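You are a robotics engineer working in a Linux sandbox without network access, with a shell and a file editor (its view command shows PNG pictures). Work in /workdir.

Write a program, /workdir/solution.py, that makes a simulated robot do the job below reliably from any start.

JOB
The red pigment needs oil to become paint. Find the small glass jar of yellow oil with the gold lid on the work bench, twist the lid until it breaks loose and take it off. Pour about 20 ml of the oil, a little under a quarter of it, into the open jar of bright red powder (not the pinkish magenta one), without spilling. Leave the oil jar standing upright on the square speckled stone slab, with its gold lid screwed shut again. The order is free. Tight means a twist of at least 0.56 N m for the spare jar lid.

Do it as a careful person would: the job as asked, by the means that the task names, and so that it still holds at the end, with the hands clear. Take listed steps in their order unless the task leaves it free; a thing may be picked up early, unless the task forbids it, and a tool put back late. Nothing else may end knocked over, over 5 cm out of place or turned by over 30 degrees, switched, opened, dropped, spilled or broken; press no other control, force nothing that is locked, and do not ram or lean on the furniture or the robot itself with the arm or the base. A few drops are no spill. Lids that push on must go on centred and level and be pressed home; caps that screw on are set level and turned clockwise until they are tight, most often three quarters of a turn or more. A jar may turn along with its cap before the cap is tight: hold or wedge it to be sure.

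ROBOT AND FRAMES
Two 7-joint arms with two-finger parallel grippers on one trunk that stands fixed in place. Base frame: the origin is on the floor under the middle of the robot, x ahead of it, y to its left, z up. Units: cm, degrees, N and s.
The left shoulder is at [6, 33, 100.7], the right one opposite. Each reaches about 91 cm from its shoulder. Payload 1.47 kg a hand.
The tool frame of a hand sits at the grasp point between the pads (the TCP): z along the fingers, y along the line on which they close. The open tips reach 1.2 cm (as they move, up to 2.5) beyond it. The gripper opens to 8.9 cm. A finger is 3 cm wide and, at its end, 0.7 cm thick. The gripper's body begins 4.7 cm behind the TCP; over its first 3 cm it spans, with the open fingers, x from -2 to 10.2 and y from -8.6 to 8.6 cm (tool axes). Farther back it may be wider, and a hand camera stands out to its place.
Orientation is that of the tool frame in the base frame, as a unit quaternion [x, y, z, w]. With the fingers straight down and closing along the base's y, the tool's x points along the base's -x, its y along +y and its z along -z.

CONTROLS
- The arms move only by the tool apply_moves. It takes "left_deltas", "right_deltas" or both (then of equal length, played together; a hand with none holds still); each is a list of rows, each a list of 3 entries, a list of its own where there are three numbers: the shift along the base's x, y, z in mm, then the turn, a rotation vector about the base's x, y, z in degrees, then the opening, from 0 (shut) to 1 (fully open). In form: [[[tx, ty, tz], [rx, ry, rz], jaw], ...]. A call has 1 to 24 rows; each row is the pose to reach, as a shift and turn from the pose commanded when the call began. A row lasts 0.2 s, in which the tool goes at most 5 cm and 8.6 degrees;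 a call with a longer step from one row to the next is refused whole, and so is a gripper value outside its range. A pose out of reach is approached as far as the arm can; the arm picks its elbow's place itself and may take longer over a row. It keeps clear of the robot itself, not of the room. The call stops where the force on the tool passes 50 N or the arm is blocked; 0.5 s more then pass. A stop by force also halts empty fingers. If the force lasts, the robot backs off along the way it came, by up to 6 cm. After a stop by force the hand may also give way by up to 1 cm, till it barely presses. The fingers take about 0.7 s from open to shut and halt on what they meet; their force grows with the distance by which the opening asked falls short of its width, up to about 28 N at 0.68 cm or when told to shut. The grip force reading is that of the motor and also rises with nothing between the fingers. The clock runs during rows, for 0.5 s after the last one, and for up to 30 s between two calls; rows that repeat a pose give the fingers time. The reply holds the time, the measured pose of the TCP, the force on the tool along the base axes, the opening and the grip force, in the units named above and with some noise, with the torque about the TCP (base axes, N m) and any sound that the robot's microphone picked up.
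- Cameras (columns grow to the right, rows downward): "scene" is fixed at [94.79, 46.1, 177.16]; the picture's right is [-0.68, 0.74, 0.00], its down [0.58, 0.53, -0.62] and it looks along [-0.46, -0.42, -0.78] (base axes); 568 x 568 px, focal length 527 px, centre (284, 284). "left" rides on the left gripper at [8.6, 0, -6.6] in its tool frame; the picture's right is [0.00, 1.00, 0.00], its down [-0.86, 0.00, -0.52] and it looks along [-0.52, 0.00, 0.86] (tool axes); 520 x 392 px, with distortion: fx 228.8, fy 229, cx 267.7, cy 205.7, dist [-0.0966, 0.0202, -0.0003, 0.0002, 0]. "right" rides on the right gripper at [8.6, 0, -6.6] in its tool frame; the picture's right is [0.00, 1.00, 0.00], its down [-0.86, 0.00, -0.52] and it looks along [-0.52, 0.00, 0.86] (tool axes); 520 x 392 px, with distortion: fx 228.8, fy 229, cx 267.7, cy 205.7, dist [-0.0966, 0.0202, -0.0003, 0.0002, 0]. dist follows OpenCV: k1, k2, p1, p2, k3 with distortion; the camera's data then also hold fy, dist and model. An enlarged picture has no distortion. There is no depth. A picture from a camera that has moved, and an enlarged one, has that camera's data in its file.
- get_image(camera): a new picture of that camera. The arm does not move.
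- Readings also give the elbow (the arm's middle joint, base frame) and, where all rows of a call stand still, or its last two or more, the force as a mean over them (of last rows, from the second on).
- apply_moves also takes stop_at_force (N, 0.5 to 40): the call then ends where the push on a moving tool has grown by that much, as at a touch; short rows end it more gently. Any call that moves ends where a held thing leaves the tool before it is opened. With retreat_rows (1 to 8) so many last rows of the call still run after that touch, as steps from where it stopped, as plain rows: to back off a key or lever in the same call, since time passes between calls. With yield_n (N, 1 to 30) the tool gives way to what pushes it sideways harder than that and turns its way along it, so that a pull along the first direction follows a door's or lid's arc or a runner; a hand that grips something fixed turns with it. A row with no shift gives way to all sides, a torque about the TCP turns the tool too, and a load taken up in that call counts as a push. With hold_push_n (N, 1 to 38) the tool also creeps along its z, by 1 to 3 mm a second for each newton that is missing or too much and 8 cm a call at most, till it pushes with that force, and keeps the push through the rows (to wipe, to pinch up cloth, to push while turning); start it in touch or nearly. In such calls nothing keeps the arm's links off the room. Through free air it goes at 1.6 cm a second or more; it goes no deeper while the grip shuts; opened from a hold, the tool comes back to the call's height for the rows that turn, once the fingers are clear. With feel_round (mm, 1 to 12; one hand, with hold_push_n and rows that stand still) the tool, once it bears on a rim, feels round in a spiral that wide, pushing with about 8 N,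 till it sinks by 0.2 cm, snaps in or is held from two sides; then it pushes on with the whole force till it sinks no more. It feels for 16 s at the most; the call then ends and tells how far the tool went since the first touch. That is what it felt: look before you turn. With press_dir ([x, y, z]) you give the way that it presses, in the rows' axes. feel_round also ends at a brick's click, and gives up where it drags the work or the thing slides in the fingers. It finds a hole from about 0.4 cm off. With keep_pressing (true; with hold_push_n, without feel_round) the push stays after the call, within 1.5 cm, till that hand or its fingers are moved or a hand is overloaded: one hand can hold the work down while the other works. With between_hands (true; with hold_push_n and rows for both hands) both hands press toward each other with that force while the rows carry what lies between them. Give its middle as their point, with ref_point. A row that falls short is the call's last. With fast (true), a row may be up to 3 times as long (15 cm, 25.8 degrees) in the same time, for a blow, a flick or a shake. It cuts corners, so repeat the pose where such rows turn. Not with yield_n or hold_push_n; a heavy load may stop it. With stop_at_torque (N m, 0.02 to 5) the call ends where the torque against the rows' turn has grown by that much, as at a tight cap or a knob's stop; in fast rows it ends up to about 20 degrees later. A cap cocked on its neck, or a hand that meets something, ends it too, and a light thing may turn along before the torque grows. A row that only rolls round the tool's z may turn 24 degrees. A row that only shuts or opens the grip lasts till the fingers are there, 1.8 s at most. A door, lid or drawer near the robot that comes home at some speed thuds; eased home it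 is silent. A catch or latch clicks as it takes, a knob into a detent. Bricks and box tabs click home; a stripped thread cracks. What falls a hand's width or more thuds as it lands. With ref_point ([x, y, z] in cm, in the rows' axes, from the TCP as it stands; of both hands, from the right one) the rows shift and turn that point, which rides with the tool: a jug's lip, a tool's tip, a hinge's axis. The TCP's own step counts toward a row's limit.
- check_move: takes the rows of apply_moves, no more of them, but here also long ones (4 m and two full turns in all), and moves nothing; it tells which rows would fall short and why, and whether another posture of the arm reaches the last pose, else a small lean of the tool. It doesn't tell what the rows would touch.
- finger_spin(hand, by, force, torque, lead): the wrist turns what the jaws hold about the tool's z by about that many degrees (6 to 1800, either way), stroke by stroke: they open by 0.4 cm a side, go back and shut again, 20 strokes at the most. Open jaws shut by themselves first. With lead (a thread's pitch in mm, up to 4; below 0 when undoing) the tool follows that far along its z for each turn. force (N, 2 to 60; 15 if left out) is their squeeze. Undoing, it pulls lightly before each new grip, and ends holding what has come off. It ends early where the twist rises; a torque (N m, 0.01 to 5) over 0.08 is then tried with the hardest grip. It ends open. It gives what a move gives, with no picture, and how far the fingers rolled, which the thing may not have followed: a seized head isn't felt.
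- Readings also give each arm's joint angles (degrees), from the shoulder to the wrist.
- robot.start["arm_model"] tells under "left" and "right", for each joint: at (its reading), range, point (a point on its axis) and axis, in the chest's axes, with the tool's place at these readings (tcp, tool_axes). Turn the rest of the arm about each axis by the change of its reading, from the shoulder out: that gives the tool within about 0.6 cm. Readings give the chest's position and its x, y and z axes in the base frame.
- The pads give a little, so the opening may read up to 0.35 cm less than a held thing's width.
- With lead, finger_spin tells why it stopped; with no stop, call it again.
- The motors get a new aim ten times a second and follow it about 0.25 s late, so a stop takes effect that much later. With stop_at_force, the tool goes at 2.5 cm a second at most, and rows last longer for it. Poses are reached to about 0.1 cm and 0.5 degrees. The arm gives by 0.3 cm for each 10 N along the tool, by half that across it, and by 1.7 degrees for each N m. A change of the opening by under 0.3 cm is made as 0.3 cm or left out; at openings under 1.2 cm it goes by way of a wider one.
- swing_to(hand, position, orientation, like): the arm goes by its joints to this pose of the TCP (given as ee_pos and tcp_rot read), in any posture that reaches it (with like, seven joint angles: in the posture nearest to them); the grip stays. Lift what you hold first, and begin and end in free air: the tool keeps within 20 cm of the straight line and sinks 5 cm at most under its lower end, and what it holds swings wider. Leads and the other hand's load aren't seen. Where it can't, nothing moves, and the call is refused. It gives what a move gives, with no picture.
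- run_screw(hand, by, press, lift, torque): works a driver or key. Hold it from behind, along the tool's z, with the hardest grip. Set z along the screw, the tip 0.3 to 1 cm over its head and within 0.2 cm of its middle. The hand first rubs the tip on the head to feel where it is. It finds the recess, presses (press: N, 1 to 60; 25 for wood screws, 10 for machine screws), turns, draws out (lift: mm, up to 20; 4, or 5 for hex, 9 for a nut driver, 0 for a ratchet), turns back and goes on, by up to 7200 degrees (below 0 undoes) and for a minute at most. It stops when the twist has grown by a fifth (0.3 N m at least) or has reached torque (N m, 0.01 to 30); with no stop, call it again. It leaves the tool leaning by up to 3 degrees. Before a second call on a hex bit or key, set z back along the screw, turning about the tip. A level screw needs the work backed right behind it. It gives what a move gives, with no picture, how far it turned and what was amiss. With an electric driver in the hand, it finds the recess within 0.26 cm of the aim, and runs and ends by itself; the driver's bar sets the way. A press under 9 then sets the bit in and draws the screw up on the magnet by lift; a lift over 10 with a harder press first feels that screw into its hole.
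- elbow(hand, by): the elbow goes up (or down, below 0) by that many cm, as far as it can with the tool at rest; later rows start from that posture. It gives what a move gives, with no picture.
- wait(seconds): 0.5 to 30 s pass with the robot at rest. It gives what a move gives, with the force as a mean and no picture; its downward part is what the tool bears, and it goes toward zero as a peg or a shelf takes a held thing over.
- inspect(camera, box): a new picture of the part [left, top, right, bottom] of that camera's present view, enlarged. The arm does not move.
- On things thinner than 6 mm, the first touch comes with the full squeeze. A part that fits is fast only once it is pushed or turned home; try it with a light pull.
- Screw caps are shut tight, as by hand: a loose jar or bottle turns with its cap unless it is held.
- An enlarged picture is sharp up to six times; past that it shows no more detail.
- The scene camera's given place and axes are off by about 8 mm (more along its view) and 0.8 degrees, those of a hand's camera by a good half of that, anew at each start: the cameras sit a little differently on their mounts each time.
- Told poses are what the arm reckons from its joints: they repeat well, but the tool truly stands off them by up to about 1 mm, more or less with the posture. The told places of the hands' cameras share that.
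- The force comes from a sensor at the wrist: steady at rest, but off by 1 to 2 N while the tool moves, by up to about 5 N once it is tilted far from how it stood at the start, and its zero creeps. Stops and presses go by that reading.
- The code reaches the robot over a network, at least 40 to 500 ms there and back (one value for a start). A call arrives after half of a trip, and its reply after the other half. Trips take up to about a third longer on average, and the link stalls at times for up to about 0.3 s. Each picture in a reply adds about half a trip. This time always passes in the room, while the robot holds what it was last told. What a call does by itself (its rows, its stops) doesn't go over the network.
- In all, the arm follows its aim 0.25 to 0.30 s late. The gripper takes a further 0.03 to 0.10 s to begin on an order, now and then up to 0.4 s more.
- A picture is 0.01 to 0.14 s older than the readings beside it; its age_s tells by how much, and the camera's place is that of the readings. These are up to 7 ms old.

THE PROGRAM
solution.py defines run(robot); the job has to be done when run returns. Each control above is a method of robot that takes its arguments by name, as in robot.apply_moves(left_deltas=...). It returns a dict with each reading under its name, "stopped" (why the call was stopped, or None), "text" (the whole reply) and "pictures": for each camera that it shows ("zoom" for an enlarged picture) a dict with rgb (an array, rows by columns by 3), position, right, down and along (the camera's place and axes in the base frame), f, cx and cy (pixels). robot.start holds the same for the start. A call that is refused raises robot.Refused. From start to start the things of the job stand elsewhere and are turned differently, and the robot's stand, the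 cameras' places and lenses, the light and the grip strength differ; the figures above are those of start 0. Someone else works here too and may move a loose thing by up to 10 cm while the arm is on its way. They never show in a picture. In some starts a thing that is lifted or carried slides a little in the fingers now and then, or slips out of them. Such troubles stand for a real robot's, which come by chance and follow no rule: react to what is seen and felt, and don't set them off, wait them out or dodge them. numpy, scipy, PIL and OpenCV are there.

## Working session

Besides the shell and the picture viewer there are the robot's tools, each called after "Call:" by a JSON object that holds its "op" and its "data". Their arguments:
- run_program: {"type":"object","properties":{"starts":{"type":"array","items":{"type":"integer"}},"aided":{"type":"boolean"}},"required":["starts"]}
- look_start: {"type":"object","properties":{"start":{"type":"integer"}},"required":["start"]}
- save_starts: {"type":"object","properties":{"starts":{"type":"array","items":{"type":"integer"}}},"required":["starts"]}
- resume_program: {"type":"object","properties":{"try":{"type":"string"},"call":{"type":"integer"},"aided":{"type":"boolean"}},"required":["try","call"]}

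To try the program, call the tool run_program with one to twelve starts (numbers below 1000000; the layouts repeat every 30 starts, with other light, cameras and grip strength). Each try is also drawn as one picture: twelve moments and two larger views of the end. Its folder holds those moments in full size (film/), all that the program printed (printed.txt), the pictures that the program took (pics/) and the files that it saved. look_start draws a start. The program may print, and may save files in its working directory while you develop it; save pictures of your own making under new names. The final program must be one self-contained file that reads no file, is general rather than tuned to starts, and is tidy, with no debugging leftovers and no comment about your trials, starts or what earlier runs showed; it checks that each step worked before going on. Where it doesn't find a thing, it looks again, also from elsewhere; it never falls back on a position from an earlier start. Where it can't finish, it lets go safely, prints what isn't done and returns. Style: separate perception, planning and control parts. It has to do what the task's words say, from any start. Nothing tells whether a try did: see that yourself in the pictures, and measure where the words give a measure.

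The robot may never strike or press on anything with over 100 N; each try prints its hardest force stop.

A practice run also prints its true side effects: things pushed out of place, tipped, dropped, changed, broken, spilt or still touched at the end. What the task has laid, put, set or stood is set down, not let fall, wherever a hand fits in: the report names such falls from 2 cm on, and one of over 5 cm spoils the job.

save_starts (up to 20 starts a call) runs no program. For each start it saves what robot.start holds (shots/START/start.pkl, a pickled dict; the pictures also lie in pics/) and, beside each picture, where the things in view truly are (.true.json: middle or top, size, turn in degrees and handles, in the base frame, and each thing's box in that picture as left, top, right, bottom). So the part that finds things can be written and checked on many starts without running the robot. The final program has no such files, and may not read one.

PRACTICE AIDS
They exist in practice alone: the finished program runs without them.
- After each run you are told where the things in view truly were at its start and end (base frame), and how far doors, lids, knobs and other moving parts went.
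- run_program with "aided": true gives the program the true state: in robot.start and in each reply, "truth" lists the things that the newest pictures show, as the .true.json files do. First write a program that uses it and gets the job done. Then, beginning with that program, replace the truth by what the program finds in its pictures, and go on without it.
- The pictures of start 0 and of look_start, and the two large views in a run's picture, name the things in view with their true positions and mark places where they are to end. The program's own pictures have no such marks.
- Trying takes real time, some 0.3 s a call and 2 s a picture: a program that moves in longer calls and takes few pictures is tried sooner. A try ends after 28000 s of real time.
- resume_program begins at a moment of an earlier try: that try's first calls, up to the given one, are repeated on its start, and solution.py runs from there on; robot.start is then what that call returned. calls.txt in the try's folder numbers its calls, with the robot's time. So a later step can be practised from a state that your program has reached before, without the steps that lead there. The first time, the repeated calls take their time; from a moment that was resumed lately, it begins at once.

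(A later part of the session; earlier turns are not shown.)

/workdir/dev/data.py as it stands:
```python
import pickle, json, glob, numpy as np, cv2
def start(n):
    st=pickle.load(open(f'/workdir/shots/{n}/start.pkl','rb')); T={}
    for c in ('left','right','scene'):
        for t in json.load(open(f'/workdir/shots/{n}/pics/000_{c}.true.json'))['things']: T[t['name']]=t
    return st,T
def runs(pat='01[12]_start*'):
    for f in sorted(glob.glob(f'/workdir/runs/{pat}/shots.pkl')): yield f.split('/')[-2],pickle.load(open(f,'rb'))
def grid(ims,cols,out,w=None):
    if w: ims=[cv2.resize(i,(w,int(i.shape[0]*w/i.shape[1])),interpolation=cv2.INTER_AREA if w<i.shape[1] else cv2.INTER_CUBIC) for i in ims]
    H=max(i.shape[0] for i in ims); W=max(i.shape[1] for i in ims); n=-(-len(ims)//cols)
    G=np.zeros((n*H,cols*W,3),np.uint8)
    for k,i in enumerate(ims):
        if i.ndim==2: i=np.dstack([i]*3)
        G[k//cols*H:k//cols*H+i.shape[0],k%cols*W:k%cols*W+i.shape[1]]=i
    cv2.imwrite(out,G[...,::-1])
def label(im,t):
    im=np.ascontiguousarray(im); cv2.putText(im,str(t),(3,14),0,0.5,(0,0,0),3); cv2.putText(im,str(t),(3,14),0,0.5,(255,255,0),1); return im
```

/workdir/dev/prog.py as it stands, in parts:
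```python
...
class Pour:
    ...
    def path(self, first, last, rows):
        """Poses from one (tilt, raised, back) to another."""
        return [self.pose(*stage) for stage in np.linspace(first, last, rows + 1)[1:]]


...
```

```bash
cd /workdir; ls runs/025_start129 runs/025_start129/pics runs/025_start129/film; cat runs/025_start129/printed.txt; cut -c1-200 runs/025_start129/calls.txt | head -250
```

```text
runs/025_start129:
calls.txt
film
film.png
pics
printed.txt
solution.py

runs/025_start129/film:
00_0s.png
01_15s.png
02_44s.png
03_65s.png
04_81s.png
05_108s.png
06_146s.png
07_178s.png
08_227s.png
09_278s.png
10_333s.png
11_351s.png

runs/025_start129/pics:
000_left.json
000_left.png
000_right.json
000_right.png
000_scene.json
000_scene.png
001_scene.json
001_scene.png
002_left.json
002_left.png
003_right.json
003_right.png
007_scene.json
007_scene.png
008_left.json
008_left.png
009_right.json
009_right.png
010_right.json
010_right.png
012_right.json
012_right.png
015_right.json
015_right.png
020_right.json
020_right.png
023_right.json
023_right.png
032_scene.json
032_scene.png
033_left.json
033_left.png
034_right.json
034_right.png
035_right.json
035_right.png
037_right.json
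037_right.png
040_right.json
040_right.png
045_right.json
045_right.png
048_right.json
048_right.png
051_right.json
051_right.png
053_right.json
053_right.png
055_right.json
055_right.png
056_scene.json
056_scene.png
062_scene.json
062_scene.png
063_left.json
063_left.png
064_right.json
064_right.png
065_right.json
065_right.png
068_scene.json
068_scene.png
069_left.json
069_left.png
070_right.json
070_right.png
071_right.json
071_right.png
074_right.json
074_right.png
076_right.json
076_right.png
079_right.json
079_right.png
084_right.json
084_right.png
088_left.json
088_left.png
090_left.json
090_left.png
093_left.json
093_left.png
102_left.json
102_left.png
124_right.json
124_right.png
126_right.json
126_right.png
127_zoom.json
127_zoom.png
129_right.json
129_right.png
130_zoom.json
130_zoom.png
131_scene.json
131_scene.png
135_right.json
135_right.png
136_zoom.json
136_zoom.png
143_right.json
143_right.png
147_right.json
147_right.png
150_right.json
150_right.png
155_right.json
155_right.png
157_right.json
157_right.png
158_right.json
158_right.png
175_right.json
175_right.png
177_right.json
177_right.png
180_right.json
180_right.png
183_right.json
183_right.png
184_zoom.json
184_zoom.png
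186_right.json
186_right.png
187_zoom.json
187_zoom.png
192_right.json
192_right.png
193_zoom.json
193_zoom.png
194_left.json
194_left.png
205_right.json
205_right.png
206_scene.json
206_scene.png
207_left.json
207_left.png
209_left.json
209_left.png
218_left.json
218_left.png
235_right.json
235_right.png
241_scene.json
241_scene.png
242_left.json
242_left.png
243_right.json
243_right.png
244_left.json
244_left.png
246_left.json
246_left.png
248_left.json
248_left.png
252_left.json
252_left.png
256_left.json
256_left.png
261_scene.json
261_scene.png
262_left.json
262_left.png
263_right.json
263_right.png
264_left.json
264_left.png
266_left.json
266_left.png
268_left.json
268_left.png
272_left.json
272_left.png
275_left.json
275_left.png
276_scene.json
276_scene.png
279_left.json
279_left.png
280_scene.json
280_scene.png
282_left.json
282_left.png
283_scene.json
283_scene.png
285_left.json
285_left.png
286_scene.json
286_scene.png
291_scene.json
291_scene.png
292_left.json
292_left.png
293_right.json
293_right.png
294_left.json
294_left.png
The shut jar slid in the fingers.
Poured 21.5 ml of oil so far.
The lid slipped out of the fingers.
The lid slipped out of the fingers.
The shut jar slid in the fingers.
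All steps are done.
1 0.3 s get_image
2 0.5 s get_image
3 0.8 s get_image
4 5.3 s swing_to
5 8.8 s swing_to
6 9.0 s get_image
7 9.3 s get_image
8 9.5 s get_image
9 10.5 s get_image
10 12.6 s apply_moves
11 12.8 s get_image
12 14.9 s apply_moves
13 15.0 s get_image
14 16.1 s apply_moves
15 19.1 s apply_moves
16 21.0 s apply_moves
17 21.2 s get_image
18 22.5 s apply_moves
19 24.2 s apply_moves
20 24.4 s get_image
21 26.1 s apply_moves
22 30.8 s apply_moves
23 33.5 s apply_moves
24 34.9 s apply_moves
25 36.4 s apply_moves
26 37.7 s apply_moves
27 37.9 s get_image
28 38.2 s get_image
29 38.5 s get_image
30 39.6 s get_image
31 41.5 s apply_moves
32 41.7 s get_image
33 43.6 s apply_moves
34 43.8 s get_image
35 44.9 s apply_moves
36 48.0 s apply_moves
37 49.3 s apply_moves
38 49.5 s get_image
39 50.8 s apply_moves
40 52.5 s apply_moves
41 52.7 s get_image
42 54.6 s apply_moves
43 54.8 s get_image
44 56.9 s apply_moves
45 57.0 s get_image
46 58.7 s apply_moves
47 58.9 s get_image
48 59.3 s get_image
49 62.5 s apply_moves
50 63.6 s apply_moves
51 65.1 s apply_moves
52 66.7 s apply_moves
53 66.8 s get_image
54 67.1 s get_image
55 67.3 s get_image
56 68.4 s get_image
57 72.5 s swing_to
58 72.6 s get_image
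59 72.9 s get_image
60 73.2 s get_image
61 74.2 s get_image
62 81.1 s apply_moves
63 81.2 s get_image
64 84.5 s apply_moves
65 84.7 s get_image
66 87.9 s apply_moves
67 88.1 s get_image
68 89.2 s apply_moves
69 90.1 s apply_moves
70 91.0 s apply_moves
71 92.7 s apply_moves
72 92.9 s get_image
73 95.7 s swing_to
74 96.6 s apply_moves
75 96.7 s get_image
76 99.0 s apply_moves
77 99.2 s get_image
78 102.7 s apply_moves
79 102.9 s get_image
80 104.1 s apply_moves
81 105.0 s apply_moves
82 107.2 s apply_moves
83 108.2 s apply_moves
84 109.1 s apply_moves
85 110.1 s apply_moves
86 112.0 s apply_moves
87 112.1 s get_image
88 116.0 s apply_moves
89 117.1 s apply_moves
90 119.8 s apply_moves
91 120.7 s apply_moves
92 121.7 s apply_moves
93 122.6 s apply_moves
94 124.4 s apply_moves
95 128.2 s apply_moves
96 130.9 s apply_moves
97 131.8 s apply_moves
98 134.0 s apply_moves
99 137.8 s apply_moves
100 142.4 s apply_moves
101 143.7 s apply_moves
102 144.8 s apply_moves
103 146.2 s apply_moves
104 146.3 s get_image
105 147.4 s apply_moves
106 147.6 s get_image
107 147.8 s inspect
108 148.9 s apply_moves
109 149.1 s get_image
110 149.3 s inspect
111 149.7 s get_image
112 152.6 s apply_moves
113 153.5 s apply_moves
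114 154.8 s apply_moves
115 155.0 s get_image
116 155.2 s inspect
117 155.6 s check_move
118 155.8 s check_move
119 155.9 s check_move
120 156.3 s check_move
121 156.5 s check_move
122 156.7 s check_move
123 156.8 s get_image
124 158.3 s apply_moves
125 162.1 s apply_moves
126 162.2 s get_image
127 167.3 s apply_moves
128 167.5 s get_image
129 167.8 s check_move
130 170.3 s apply_moves
131 172.7 s apply_moves
132 173.6 s apply_moves
133 173.8 s get_image
134 175.2 s apply_moves
135 175.4 s get_image
136 175.7 s get_image
137 178.2 s apply_moves
138 180.9 s apply_moves
139 181.8 s apply_moves
140 182.7 s apply_moves
141 183.6 s apply_moves
142 190.3 s wait
143 192.2 s apply_moves
144 194.3 s wait
145 195.5 s apply_moves
146 197.6 s apply_moves
147 199.8 s apply_moves
148 202.5 s apply_moves
149 205.2 s apply_moves
150 205.4 s get_image
151 209.3 s apply_moves
152 209.5 s get_image
153 211.7 s apply_moves
154 212.8 s apply_moves
155 213.0 s get_image
156 214.1 s apply_moves
157 214.2 s get_image
158 214.5 s inspect
159 215.6 s apply_moves
160 215.8 s get_image
161 216.0 s inspect
162 218.9 s apply_moves
163 219.8 s apply_moves
164 220.7 s apply_moves
165 222.6 s apply_moves
166 222.8 s get_image
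167 223.1 s inspect
168 223.4 s get_image
169 224.5 s apply_moves
170 227.0 s apply_moves
171 227.9 s apply_moves
172 228.8 s apply_moves
173 229.8 s apply_moves
174 231.6 s apply_moves
175 233.3 s apply_moves
176 234.8 s apply_moves
177 236.6 s apply_moves
178 236.7 s get_image
179 237.0 s get_image
180 237.4 s get_image
181 239.3 s apply_moves
182 239.5 s get_image
183 240.5 s apply_moves
184 246.0 s apply_moves
185 246.9 s apply_moves
186 247.8 s apply_moves
187 249.5 s apply_moves
188 251.0 s apply_moves
189 253.2 s apply_moves
190 253.4 s get_image
191 254.7 s apply_moves
192 255.6 s apply_moves
193 259.2 s apply_moves
194 263.4 s apply_moves
195 264.9 s apply_moves
196 267.6 s apply_moves
197 268.5 s apply_moves
198 269.4 s apply_moves
199 270.4 s apply_moves
200 272.2 s apply_moves
201 275.1 s apply_moves
202 276.4 s apply_moves
203 277.5 s apply_moves
204 278.9 s apply_moves
205 279.0 s get_image
206 280.3 s apply_moves
207 281.6 s apply_moves
208 284.0 s apply_moves
209 287.5 s swing_to
210 290.3 s swing_to
211 290.4 s get_image
212 290.7 s get_image
213 291.0 s get_image
214 292.1 s get_image
215 294.2 s apply_moves
216 294.4 s get_image
217 296.3 s apply_moves
218 296.5 s get_image
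219 297.6 s apply_moves
220 300.6 s apply_moves
221 302.5 s apply_moves
222 302.7 s get_image
223 304.0 s apply_moves
224 305.8 s apply_moves
225 306.0 s get_image
226 307.6 s apply_moves
227 308.7 s apply_moves
228 310.2 s apply_moves
229 311.5 s apply_moves
230 311.7 s get_image
231 312.0 s get_image
232 312.2 s get_image
233 313.3 s get_image
234 315.2 s apply_moves
235 315.3 s get_image
236 317.4 s apply_moves
237 317.6 s get_image
238 318.6 s apply_moves
239 321.8 s apply_moves
240 323.6 s apply_moves
241 323.8 s get_image
242 325.1 s apply_moves
243 326.1 s apply_moves
244 326.2 s get_image
245 326.6 s get_image
246 328.2 s apply_moves
247 332.4 s apply_moves
248 332.6 s get_image
249 333.0 s get_image
250 337.6 s apply_moves
```

```bash
cd /workdir; for d in runs/025_*; do echo "== $d"; cat $d/printed.txt; done; grep -n "slipped out" solution.py
```

```text
== runs/025_start129
The shut jar slid in the fingers.
Poured 21.5 ml of oil so far.
The lid slipped out of the fingers.
The lid slipped out of the fingers.
The shut jar slid in the fingers.
All steps are done.
== runs/025_start132
Poured 20.3 ml of oil so far.
All steps are done.
== runs/025_start133
Poured 18.9 ml of oil so far.
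All steps are done.
== runs/025_start134
Poured 19.8 ml of oil so far.
The shut jar slid in the fingers.
All steps are done.
== runs/025_start135
Poured 23.1 ml of oil so far.
All steps are done.
== runs/025_start136
Poured 18.9 ml of oil so far.
All steps are done.
== runs/025_start137
The open jar slid in the fingers.
Poured 18.8 ml of oil so far.
All steps are done.
== runs/025_start138
Poured 20.3 ml of oil so far.
All steps are done.
== runs/025_start139
Poured 18.6 ml of oil so far.
All steps are done.
== runs/025_start140
The shut jar slid in the fingers.
The open jar slid in the fingers.
Poured 19.2 ml of oil so far.
All steps are done.
== runs/025_start141
Poured 18.2 ml of oil so far.
All steps are done.
== runs/025_start143
Poured 20.0 ml of oil so far.
All steps are done.
1078:            print("The shut jar slipped out of the fingers.")
1295:                mishap = "slid in" if hand.holds(JAR_RADIUS) else "slipped out of"
1567:            print("The lid slipped out of the fingers.")
```

```bash
cd /workdir; sed -n 1480,1680p solution.py
```

```text
    def let_go(self):
        """Lay a loose lid down, open the fingers and rise."""
        hand = self.hand
        if self.carrying:
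            self._lay_lid_down()
        if hand.opening < 1:
            hand.grip(1)
            hand.rise(4)
            hand.move(at(hand.position, BENCH_Z + 20), self._axes(0))

    def _jar(self, height):
        """The point on the jar's axis at this height over the middle of the shut lid."""
        return at(self.holder.jar + self.offset, BENCH_Z + LID_HEIGHT + height)

    def _axes(self, roll):
        return tool_axes(self.holder.azimuth + roll, 90)

    def _axes_beside_jar(self, place):
        """Fingers down, with the bulk of the hand turned away from the jar."""
        return tool_axes(np.clip(azimuth_of(place[:2] - self.holder.jar), -30, 120), 90)

    def _survey(self):
        """Look at the lid from three sides, which also shows where this hand's camera sits."""
        hand = self.hand
        hand.eye.forget_jar()
        hand.swing(self._jar(14), self._axes(0), LID_POSTURE)
        for roll, height in ((0, 14), (self.SWING, 7), (-self.SWING, 5)):
            hand.move(self._jar(height), self._axes(roll))
            fit = hand.eye.locate_jar(hand.look(), LID, self._jar(0))
            if fit is None:
                raise Unfinished("the lid could not be made out from above")
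            self.offset = fit.centre[:2] - self.holder.jar

    def _grip_lid(self, lid, axes):
        hand, position = self.hand, lid + LID_GRASP_ABOVE * UP
        if hand.opening != self.LOOSE_OPENING:
            hand.grip(self.LOOSE_OPENING)
        hand.move(at(position, max(hand.position[2], position[2])), axes)
        if hand.position[2] > position[2] + 1 and hand.feel(position):
            raise Unfinished("something is in the way of the fingers at the lid")
        hand.settle(position, axes)
        hand.grip(0)
        if not hand.holds(LID_RADIUS):
            raise Unfinished("the fingers did not close on the lid")

    def _lid_in_hand(self):
        """The fit of the lid between the fingers, or None."""
        hand = self.hand
        if not hand.holds(LID_RADIUS):
            return None
        expected = hand.position - LID_GRASP_ABOVE * UP
        fit = hand.eye.fit(hand.look(), LID, expected, hand.level_frame(), IN_FINGERS, reach=1.2)
        return fit if fit.support > 0.5 else None

    def _turn(self, angle, **options):
        """Turn the lid about the jar's axis, following the thread; why it stopped, or None."""
        hand = self.hand
        axis = at(self._jar(0), hand.position[2])
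        poses = [(axis + turn(UP * a) @ (hand.position - axis) + UP * self.THREAD_PITCH * a / 360,
                  turn(UP * a) @ hand.axes) for a in np.linspace(0, angle, int(abs(angle) / 4))[1:]]
        return hand.try_follow(poses, **options)

    def _unscrew(self):
        """Turn the lid stroke by stroke till a light pull lifts it off."""
        hand = self.hand
        for stroke in range(8):
            self._grip_lid(self._jar(0.2 if stroke else 0), self._axes(-self.SWING))
            if self.bias is None:
                fit = self._lid_in_hand()
                self.bias = hand.axes.T @ (fit.centre - self._jar(0)) if fit else np.zeros(3)
            if self._turn(self.SWING + 20) or stroke == 0:
                continue
            held_back = hand.feel(hand.position + 1.5 * UP, force=4, step=0.15)
            if not held_back or not hand.holds(LID_RADIUS):
                self.carrying = True
                return
        raise Unfinished("the lid did not come off")

    def _carry_lid(self, position, axes):
        """Rise over the jar's top and go across; whether the lid is still in the fingers."""
        hand = self.hand
        for goal in ((at(hand.position, position[2]), None), (position, axes)):
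            stopped = hand.holds(LID_RADIUS) and hand.try_follow(hand.line(*goal))
            if stopped and hand.holds(LID_RADIUS):
                raise Unfinished(f"the hand with the lid stopped short: {stopped}")
        self.carrying = hand.holds(LID_RADIUS)
        if not self.carrying:
            print("The lid slipped out of the fingers.")
        return self.carrying

    def _lay_lid_down(self):
        """Lay the lid on a bare spot and wait over it; whether it got there."""
        hand, bench = self.hand, self.bench
        place = choose_lid_place(self.holder.jar, self.holder.azimuth, bench.clutter, bench.slab)
        self.lid = None
        if not self._carry_lid(at(place, self._jar(5)[2]), self._axes_beside_jar(place)):
            return False
        lid = at(place, bench.top_under(place) + LID_HALF)
        hand.feel(lid + 5 * UP, step=1)
        if hand.holds(LID_RADIUS):
            hand.feel(lid + (LID_GRASP_ABOVE - 0.5) * UP, force=3, step=0.2)
        self.lid, self.carrying = lid, False
        hand.grip(self.LOOSE_OPENING)
        hand.rise(4)
        return True

    def _see_lid_lying(self, place):
        """The middle of a lid that lies near this place under the hand, or None."""
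        expected = at(place, self.bench.top_under(place) + LID_HALF)
        fit = self.hand.eye.fit(self.hand.look(), LID, expected, spread=LYING, reach=1.5)
        return fit.centre if fit.support > 0.5 else None

    def _seek_lid(self):
        """Look for a lid that has slipped or been moved; its middle and the axes to grip it."""
        hand, bench = self.hand, self.bench
        hand.grip(self.LOOSE_OPENING)
        hand.move(at(hand.position, BENCH_Z + 26))
        fit = self.holder.lid_on_neck()
        if fit:
            return fit.centre + at(self.offset, 0), self._axes(0)
        where = around(hand.position, 30) & ~around(self.holder.jar, 5)
        for _ in range(3):
            sights = [bench.scene(), Sight(hand.look(), hand.eye.mount)]
            place = find_lid(sights, BENCH_Z + LID_HALF, where)
            if place is None:
                hand.move(self._jar(20) + 8 * heading(self.holder.azimuth), self._axes(0))
                continue
            axes = self._axes_beside_jar(place)
            hand.move(at(place, BENCH_Z + 14), axes)
            lid = self._see_lid_lying(place)
            if lid is not None:
                return lid, axes
            where &= ~around(place, 3)
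        raise Unfinished("the lid was not found again")

    def _pick_up_lid(self):
        lid = None if self.lid is None else self._see_lid_lying(self.lid)
        if lid is None:
            self._grip_lid(*self._seek_lid())
        else:
            self._grip_lid(lid, self._axes_beside_jar(lid))
        self.carrying = True

    def _seat(self):
        """Set the lid level on the neck; whether it has sunk over the rim."""
        hand, low_enough = self.hand, self._jar(0.55)[2]
        for _ in range(3):
            fit = self._carry_lid(self._jar(5), self._axes(self.SWING)) and self._lid_in_hand()
            if not fit:
                return False
            middle = hand.axes.T @ (fit.centre - hand.position) - self.bias
            axes = turn(np.degrees(np.cross(fit.axis, UP))) @ hand.axes
            hand.settle(self._jar(1.4) - axes @ middle, axes)
            hand.feel(hand.position - 1.6 * UP, force=4, step=0.12)
            if (hand.position + hand.axes @ middle)[2] > low_enough:
                hand.try_follow(hand.line() * 3, hold_push_n=6, feel_round=4)
            if (hand.position + hand.axes @ middle)[2] < low_enough:
                self.carrying = False
                return True
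        return False

    def _tighten(self):
        """Turn the lid clockwise stroke by stroke; whether the torque has been reached."""
        for _ in range(6):
            stopped = self._turn(-2 * self.SWING + 15, hold_push_n=5, stop_at_torque=self.TORQUE)
            if stopped and "torque" in stopped:
                return True
            self._grip_lid(self._jar(0.05), self._axes(self.SWING - 10))
        return False

    def _lid_is_home(self):
        """Whether the lid sits level and all the way down on the jar."""
        fit = self.holder.lid_on_neck()
        return bool(fit) and fit.centre[2] < self._jar(0.2)[2] and lean(fit.axis) < 3


# ======================================================================================
# The job
# ======================================================================================

class Job:
    """The steps in their order, and which of them are still to do."""

    def __init__(self, robot):
        link = Link(robot)
        self.left, self.right = Hand(link, "left"), Hand(link, "right")
        self.bench = Bench(link, (self.left, self.right))
        self.holder = Holder(self.right, self.bench)
        self.pourer = Pourer(self.holder, self.bench)
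        self.capper = Capper(self.left, self.holder, self.bench)
        self.carriers = {hand: Carrier(hand, self.bench) for hand in (self.left, self.right)}
        self.undone = ["take the lid off", "pour 20 ml of oil", "screw the lid shut",
                       "stand the jar on the slab"]

    def do(self):
        self.bench.search()
        self.hold_jar()
        self.capper.take_off()
        self.undone.remove("take the lid off")
        if attempt(self.dose):
            self.undone.remove("pour 20 ml of oil")
```

```bash
cd /workdir; cat > dev/vv3.py <<'E'
import sys; sys.path.insert(0,'/workdir/dev')
from data import *
d=sys.argv[1]; lo,hi=int(sys.argv[2]),int(sys.argv[3])
rd=lambda f: cv2.imread(f)[...,::-1]
ims=[]
for f in sorted(glob.glob(f'/workdir/runs/{d}/pics/*.png')):
    n=int(f.split('/')[-1][:3])
    if lo<=n<=hi and ('left' in f.split('/')[-1] or 'right' in f.split('/')[-1]):
        j=json.load(open(f[:-3]+'json')); ims.append(label(rd(f).copy(),f"{f.split('/')[-1][:-4]} {np.round(j['position'],1)}"))
print(len(ims)); grid(ims[:20],4,'/workdir/dev/o.png',w=480)
E
python dev/vv3.py 025_start129 190 248
```

```text
12
```

View /workdir/dev/o.png

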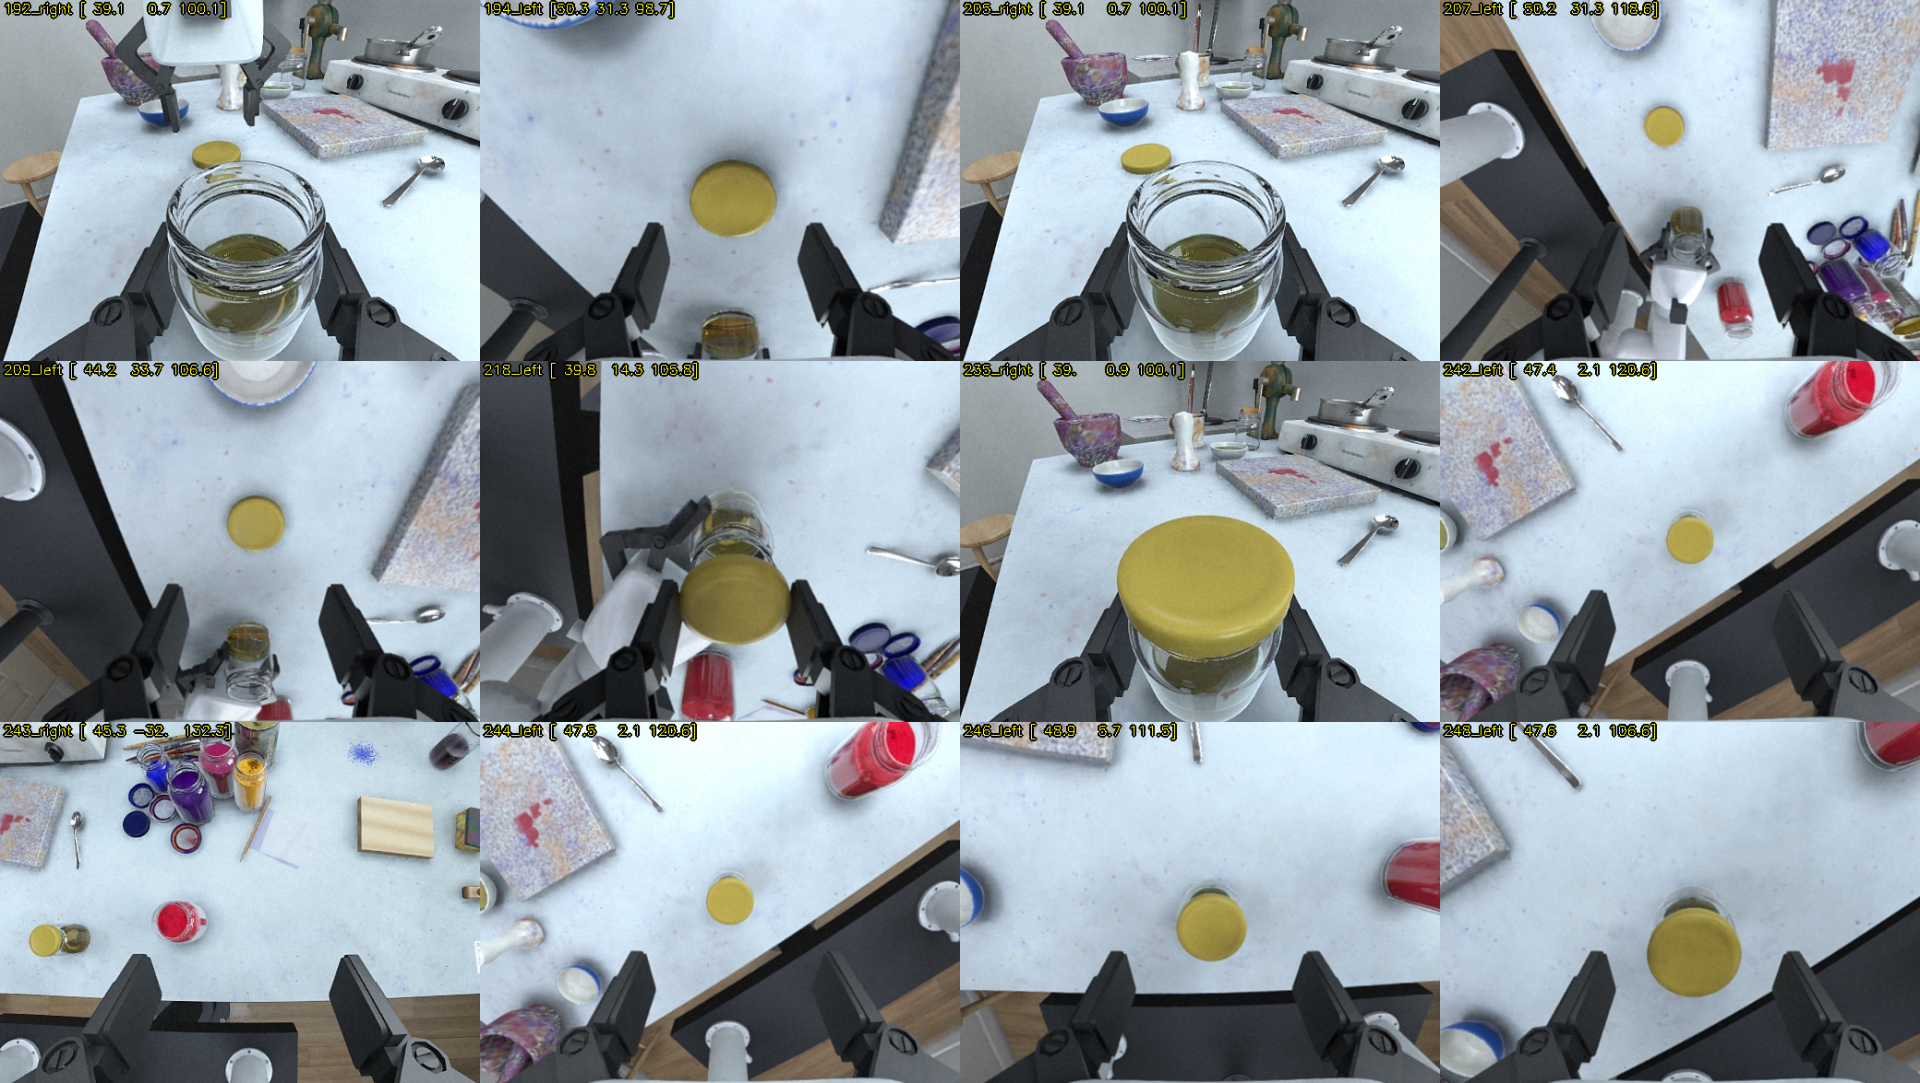

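View /workdir/runs/025_start129/film.png

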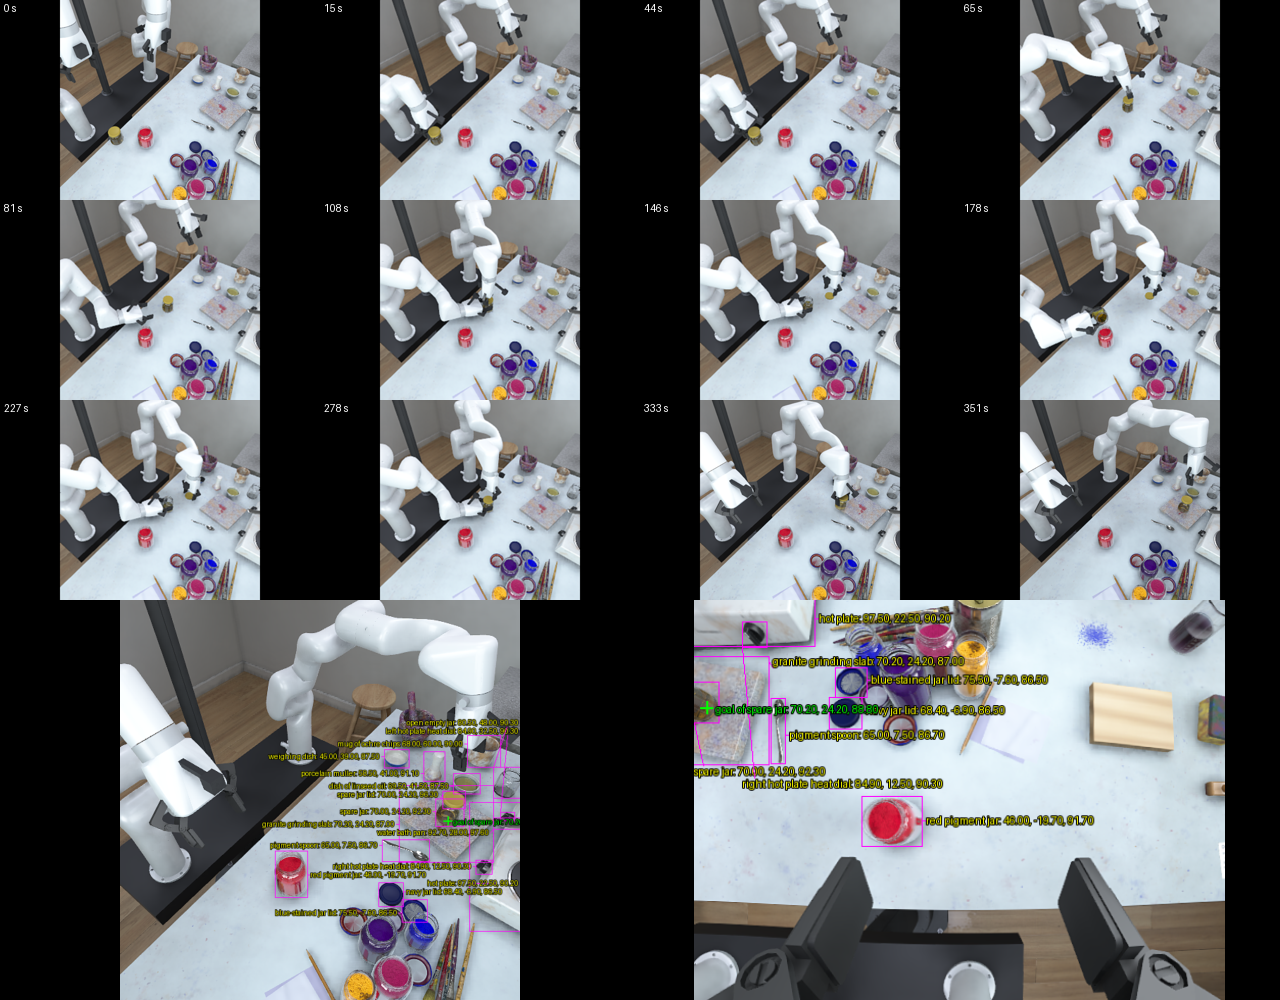

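```bash
cd /workdir; sed -n 1440,1480p solution.py; sed -n 168,190p runs/025_start129/calls.txt; cmp runs/025_start129/solution.py solution.py && echo "final file is the tested one"
```

```text
class Capper:
    """The hand that unscrews the lid of the held jar, lays it aside and screws it on again."""

    SWING = 45.0            # degrees to either side; more would bring it to the holder's camera
    THREAD_PITCH = 1.35
    LOOSE_OPENING = 0.84
    TORQUE = TIGHT_NM + 0.2

    def __init__(self, hand, holder, bench):
        self.hand, self.holder, self.bench = hand, holder, bench
        self.offset = np.zeros(2)   # the jar's place for this hand less that for the holder
        self.bias = None            # what a fit of the lid between the fingers is off by
        self.lid = None             # the middle of the lid where it was last laid down
        self.carrying = False

    def take_off(self):
        self._survey()
        self._unscrew()
        for _ in range(4):
            if self._lay_lid_down():
                return
            self._pick_up_lid()
        raise Unfinished("the lid could not be laid aside")

    def screw_on(self):
        """Screw the lid tight and check it; a lid that sits askew is taken off and set anew."""
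        for _ in range(4):
            self._pick_up_lid()
            if self._seat():
                tight = self._tighten()
                self.let_go()
                if tight and self._lid_is_home():
                    return
                self._unscrew()
            if self._lay_lid_down():
                self.holder.release()
                self.holder.grip_again()
        raise Unfinished("the lid could not be screwed tight")

    def let_go(self):
168 223.4 s get_image
169 224.5 s apply_moves
170 227.0 s apply_moves
171 227.9 s apply_moves
172 228.8 s apply_moves
173 229.8 s apply_moves
174 231.6 s apply_moves
175 233.3 s apply_moves
176 234.8 s apply_moves
177 236.6 s apply_moves
178 236.7 s get_image
179 237.0 s get_image
180 237.4 s get_image
181 239.3 s apply_moves
182 239.5 s get_image
183 240.5 s apply_moves
184 246.0 s apply_moves
185 246.9 s apply_moves
186 247.8 s apply_moves
187 249.5 s apply_moves
188 251.0 s apply_moves
189 253.2 s apply_moves
190 253.4 s get_image
final file is the tested one
```

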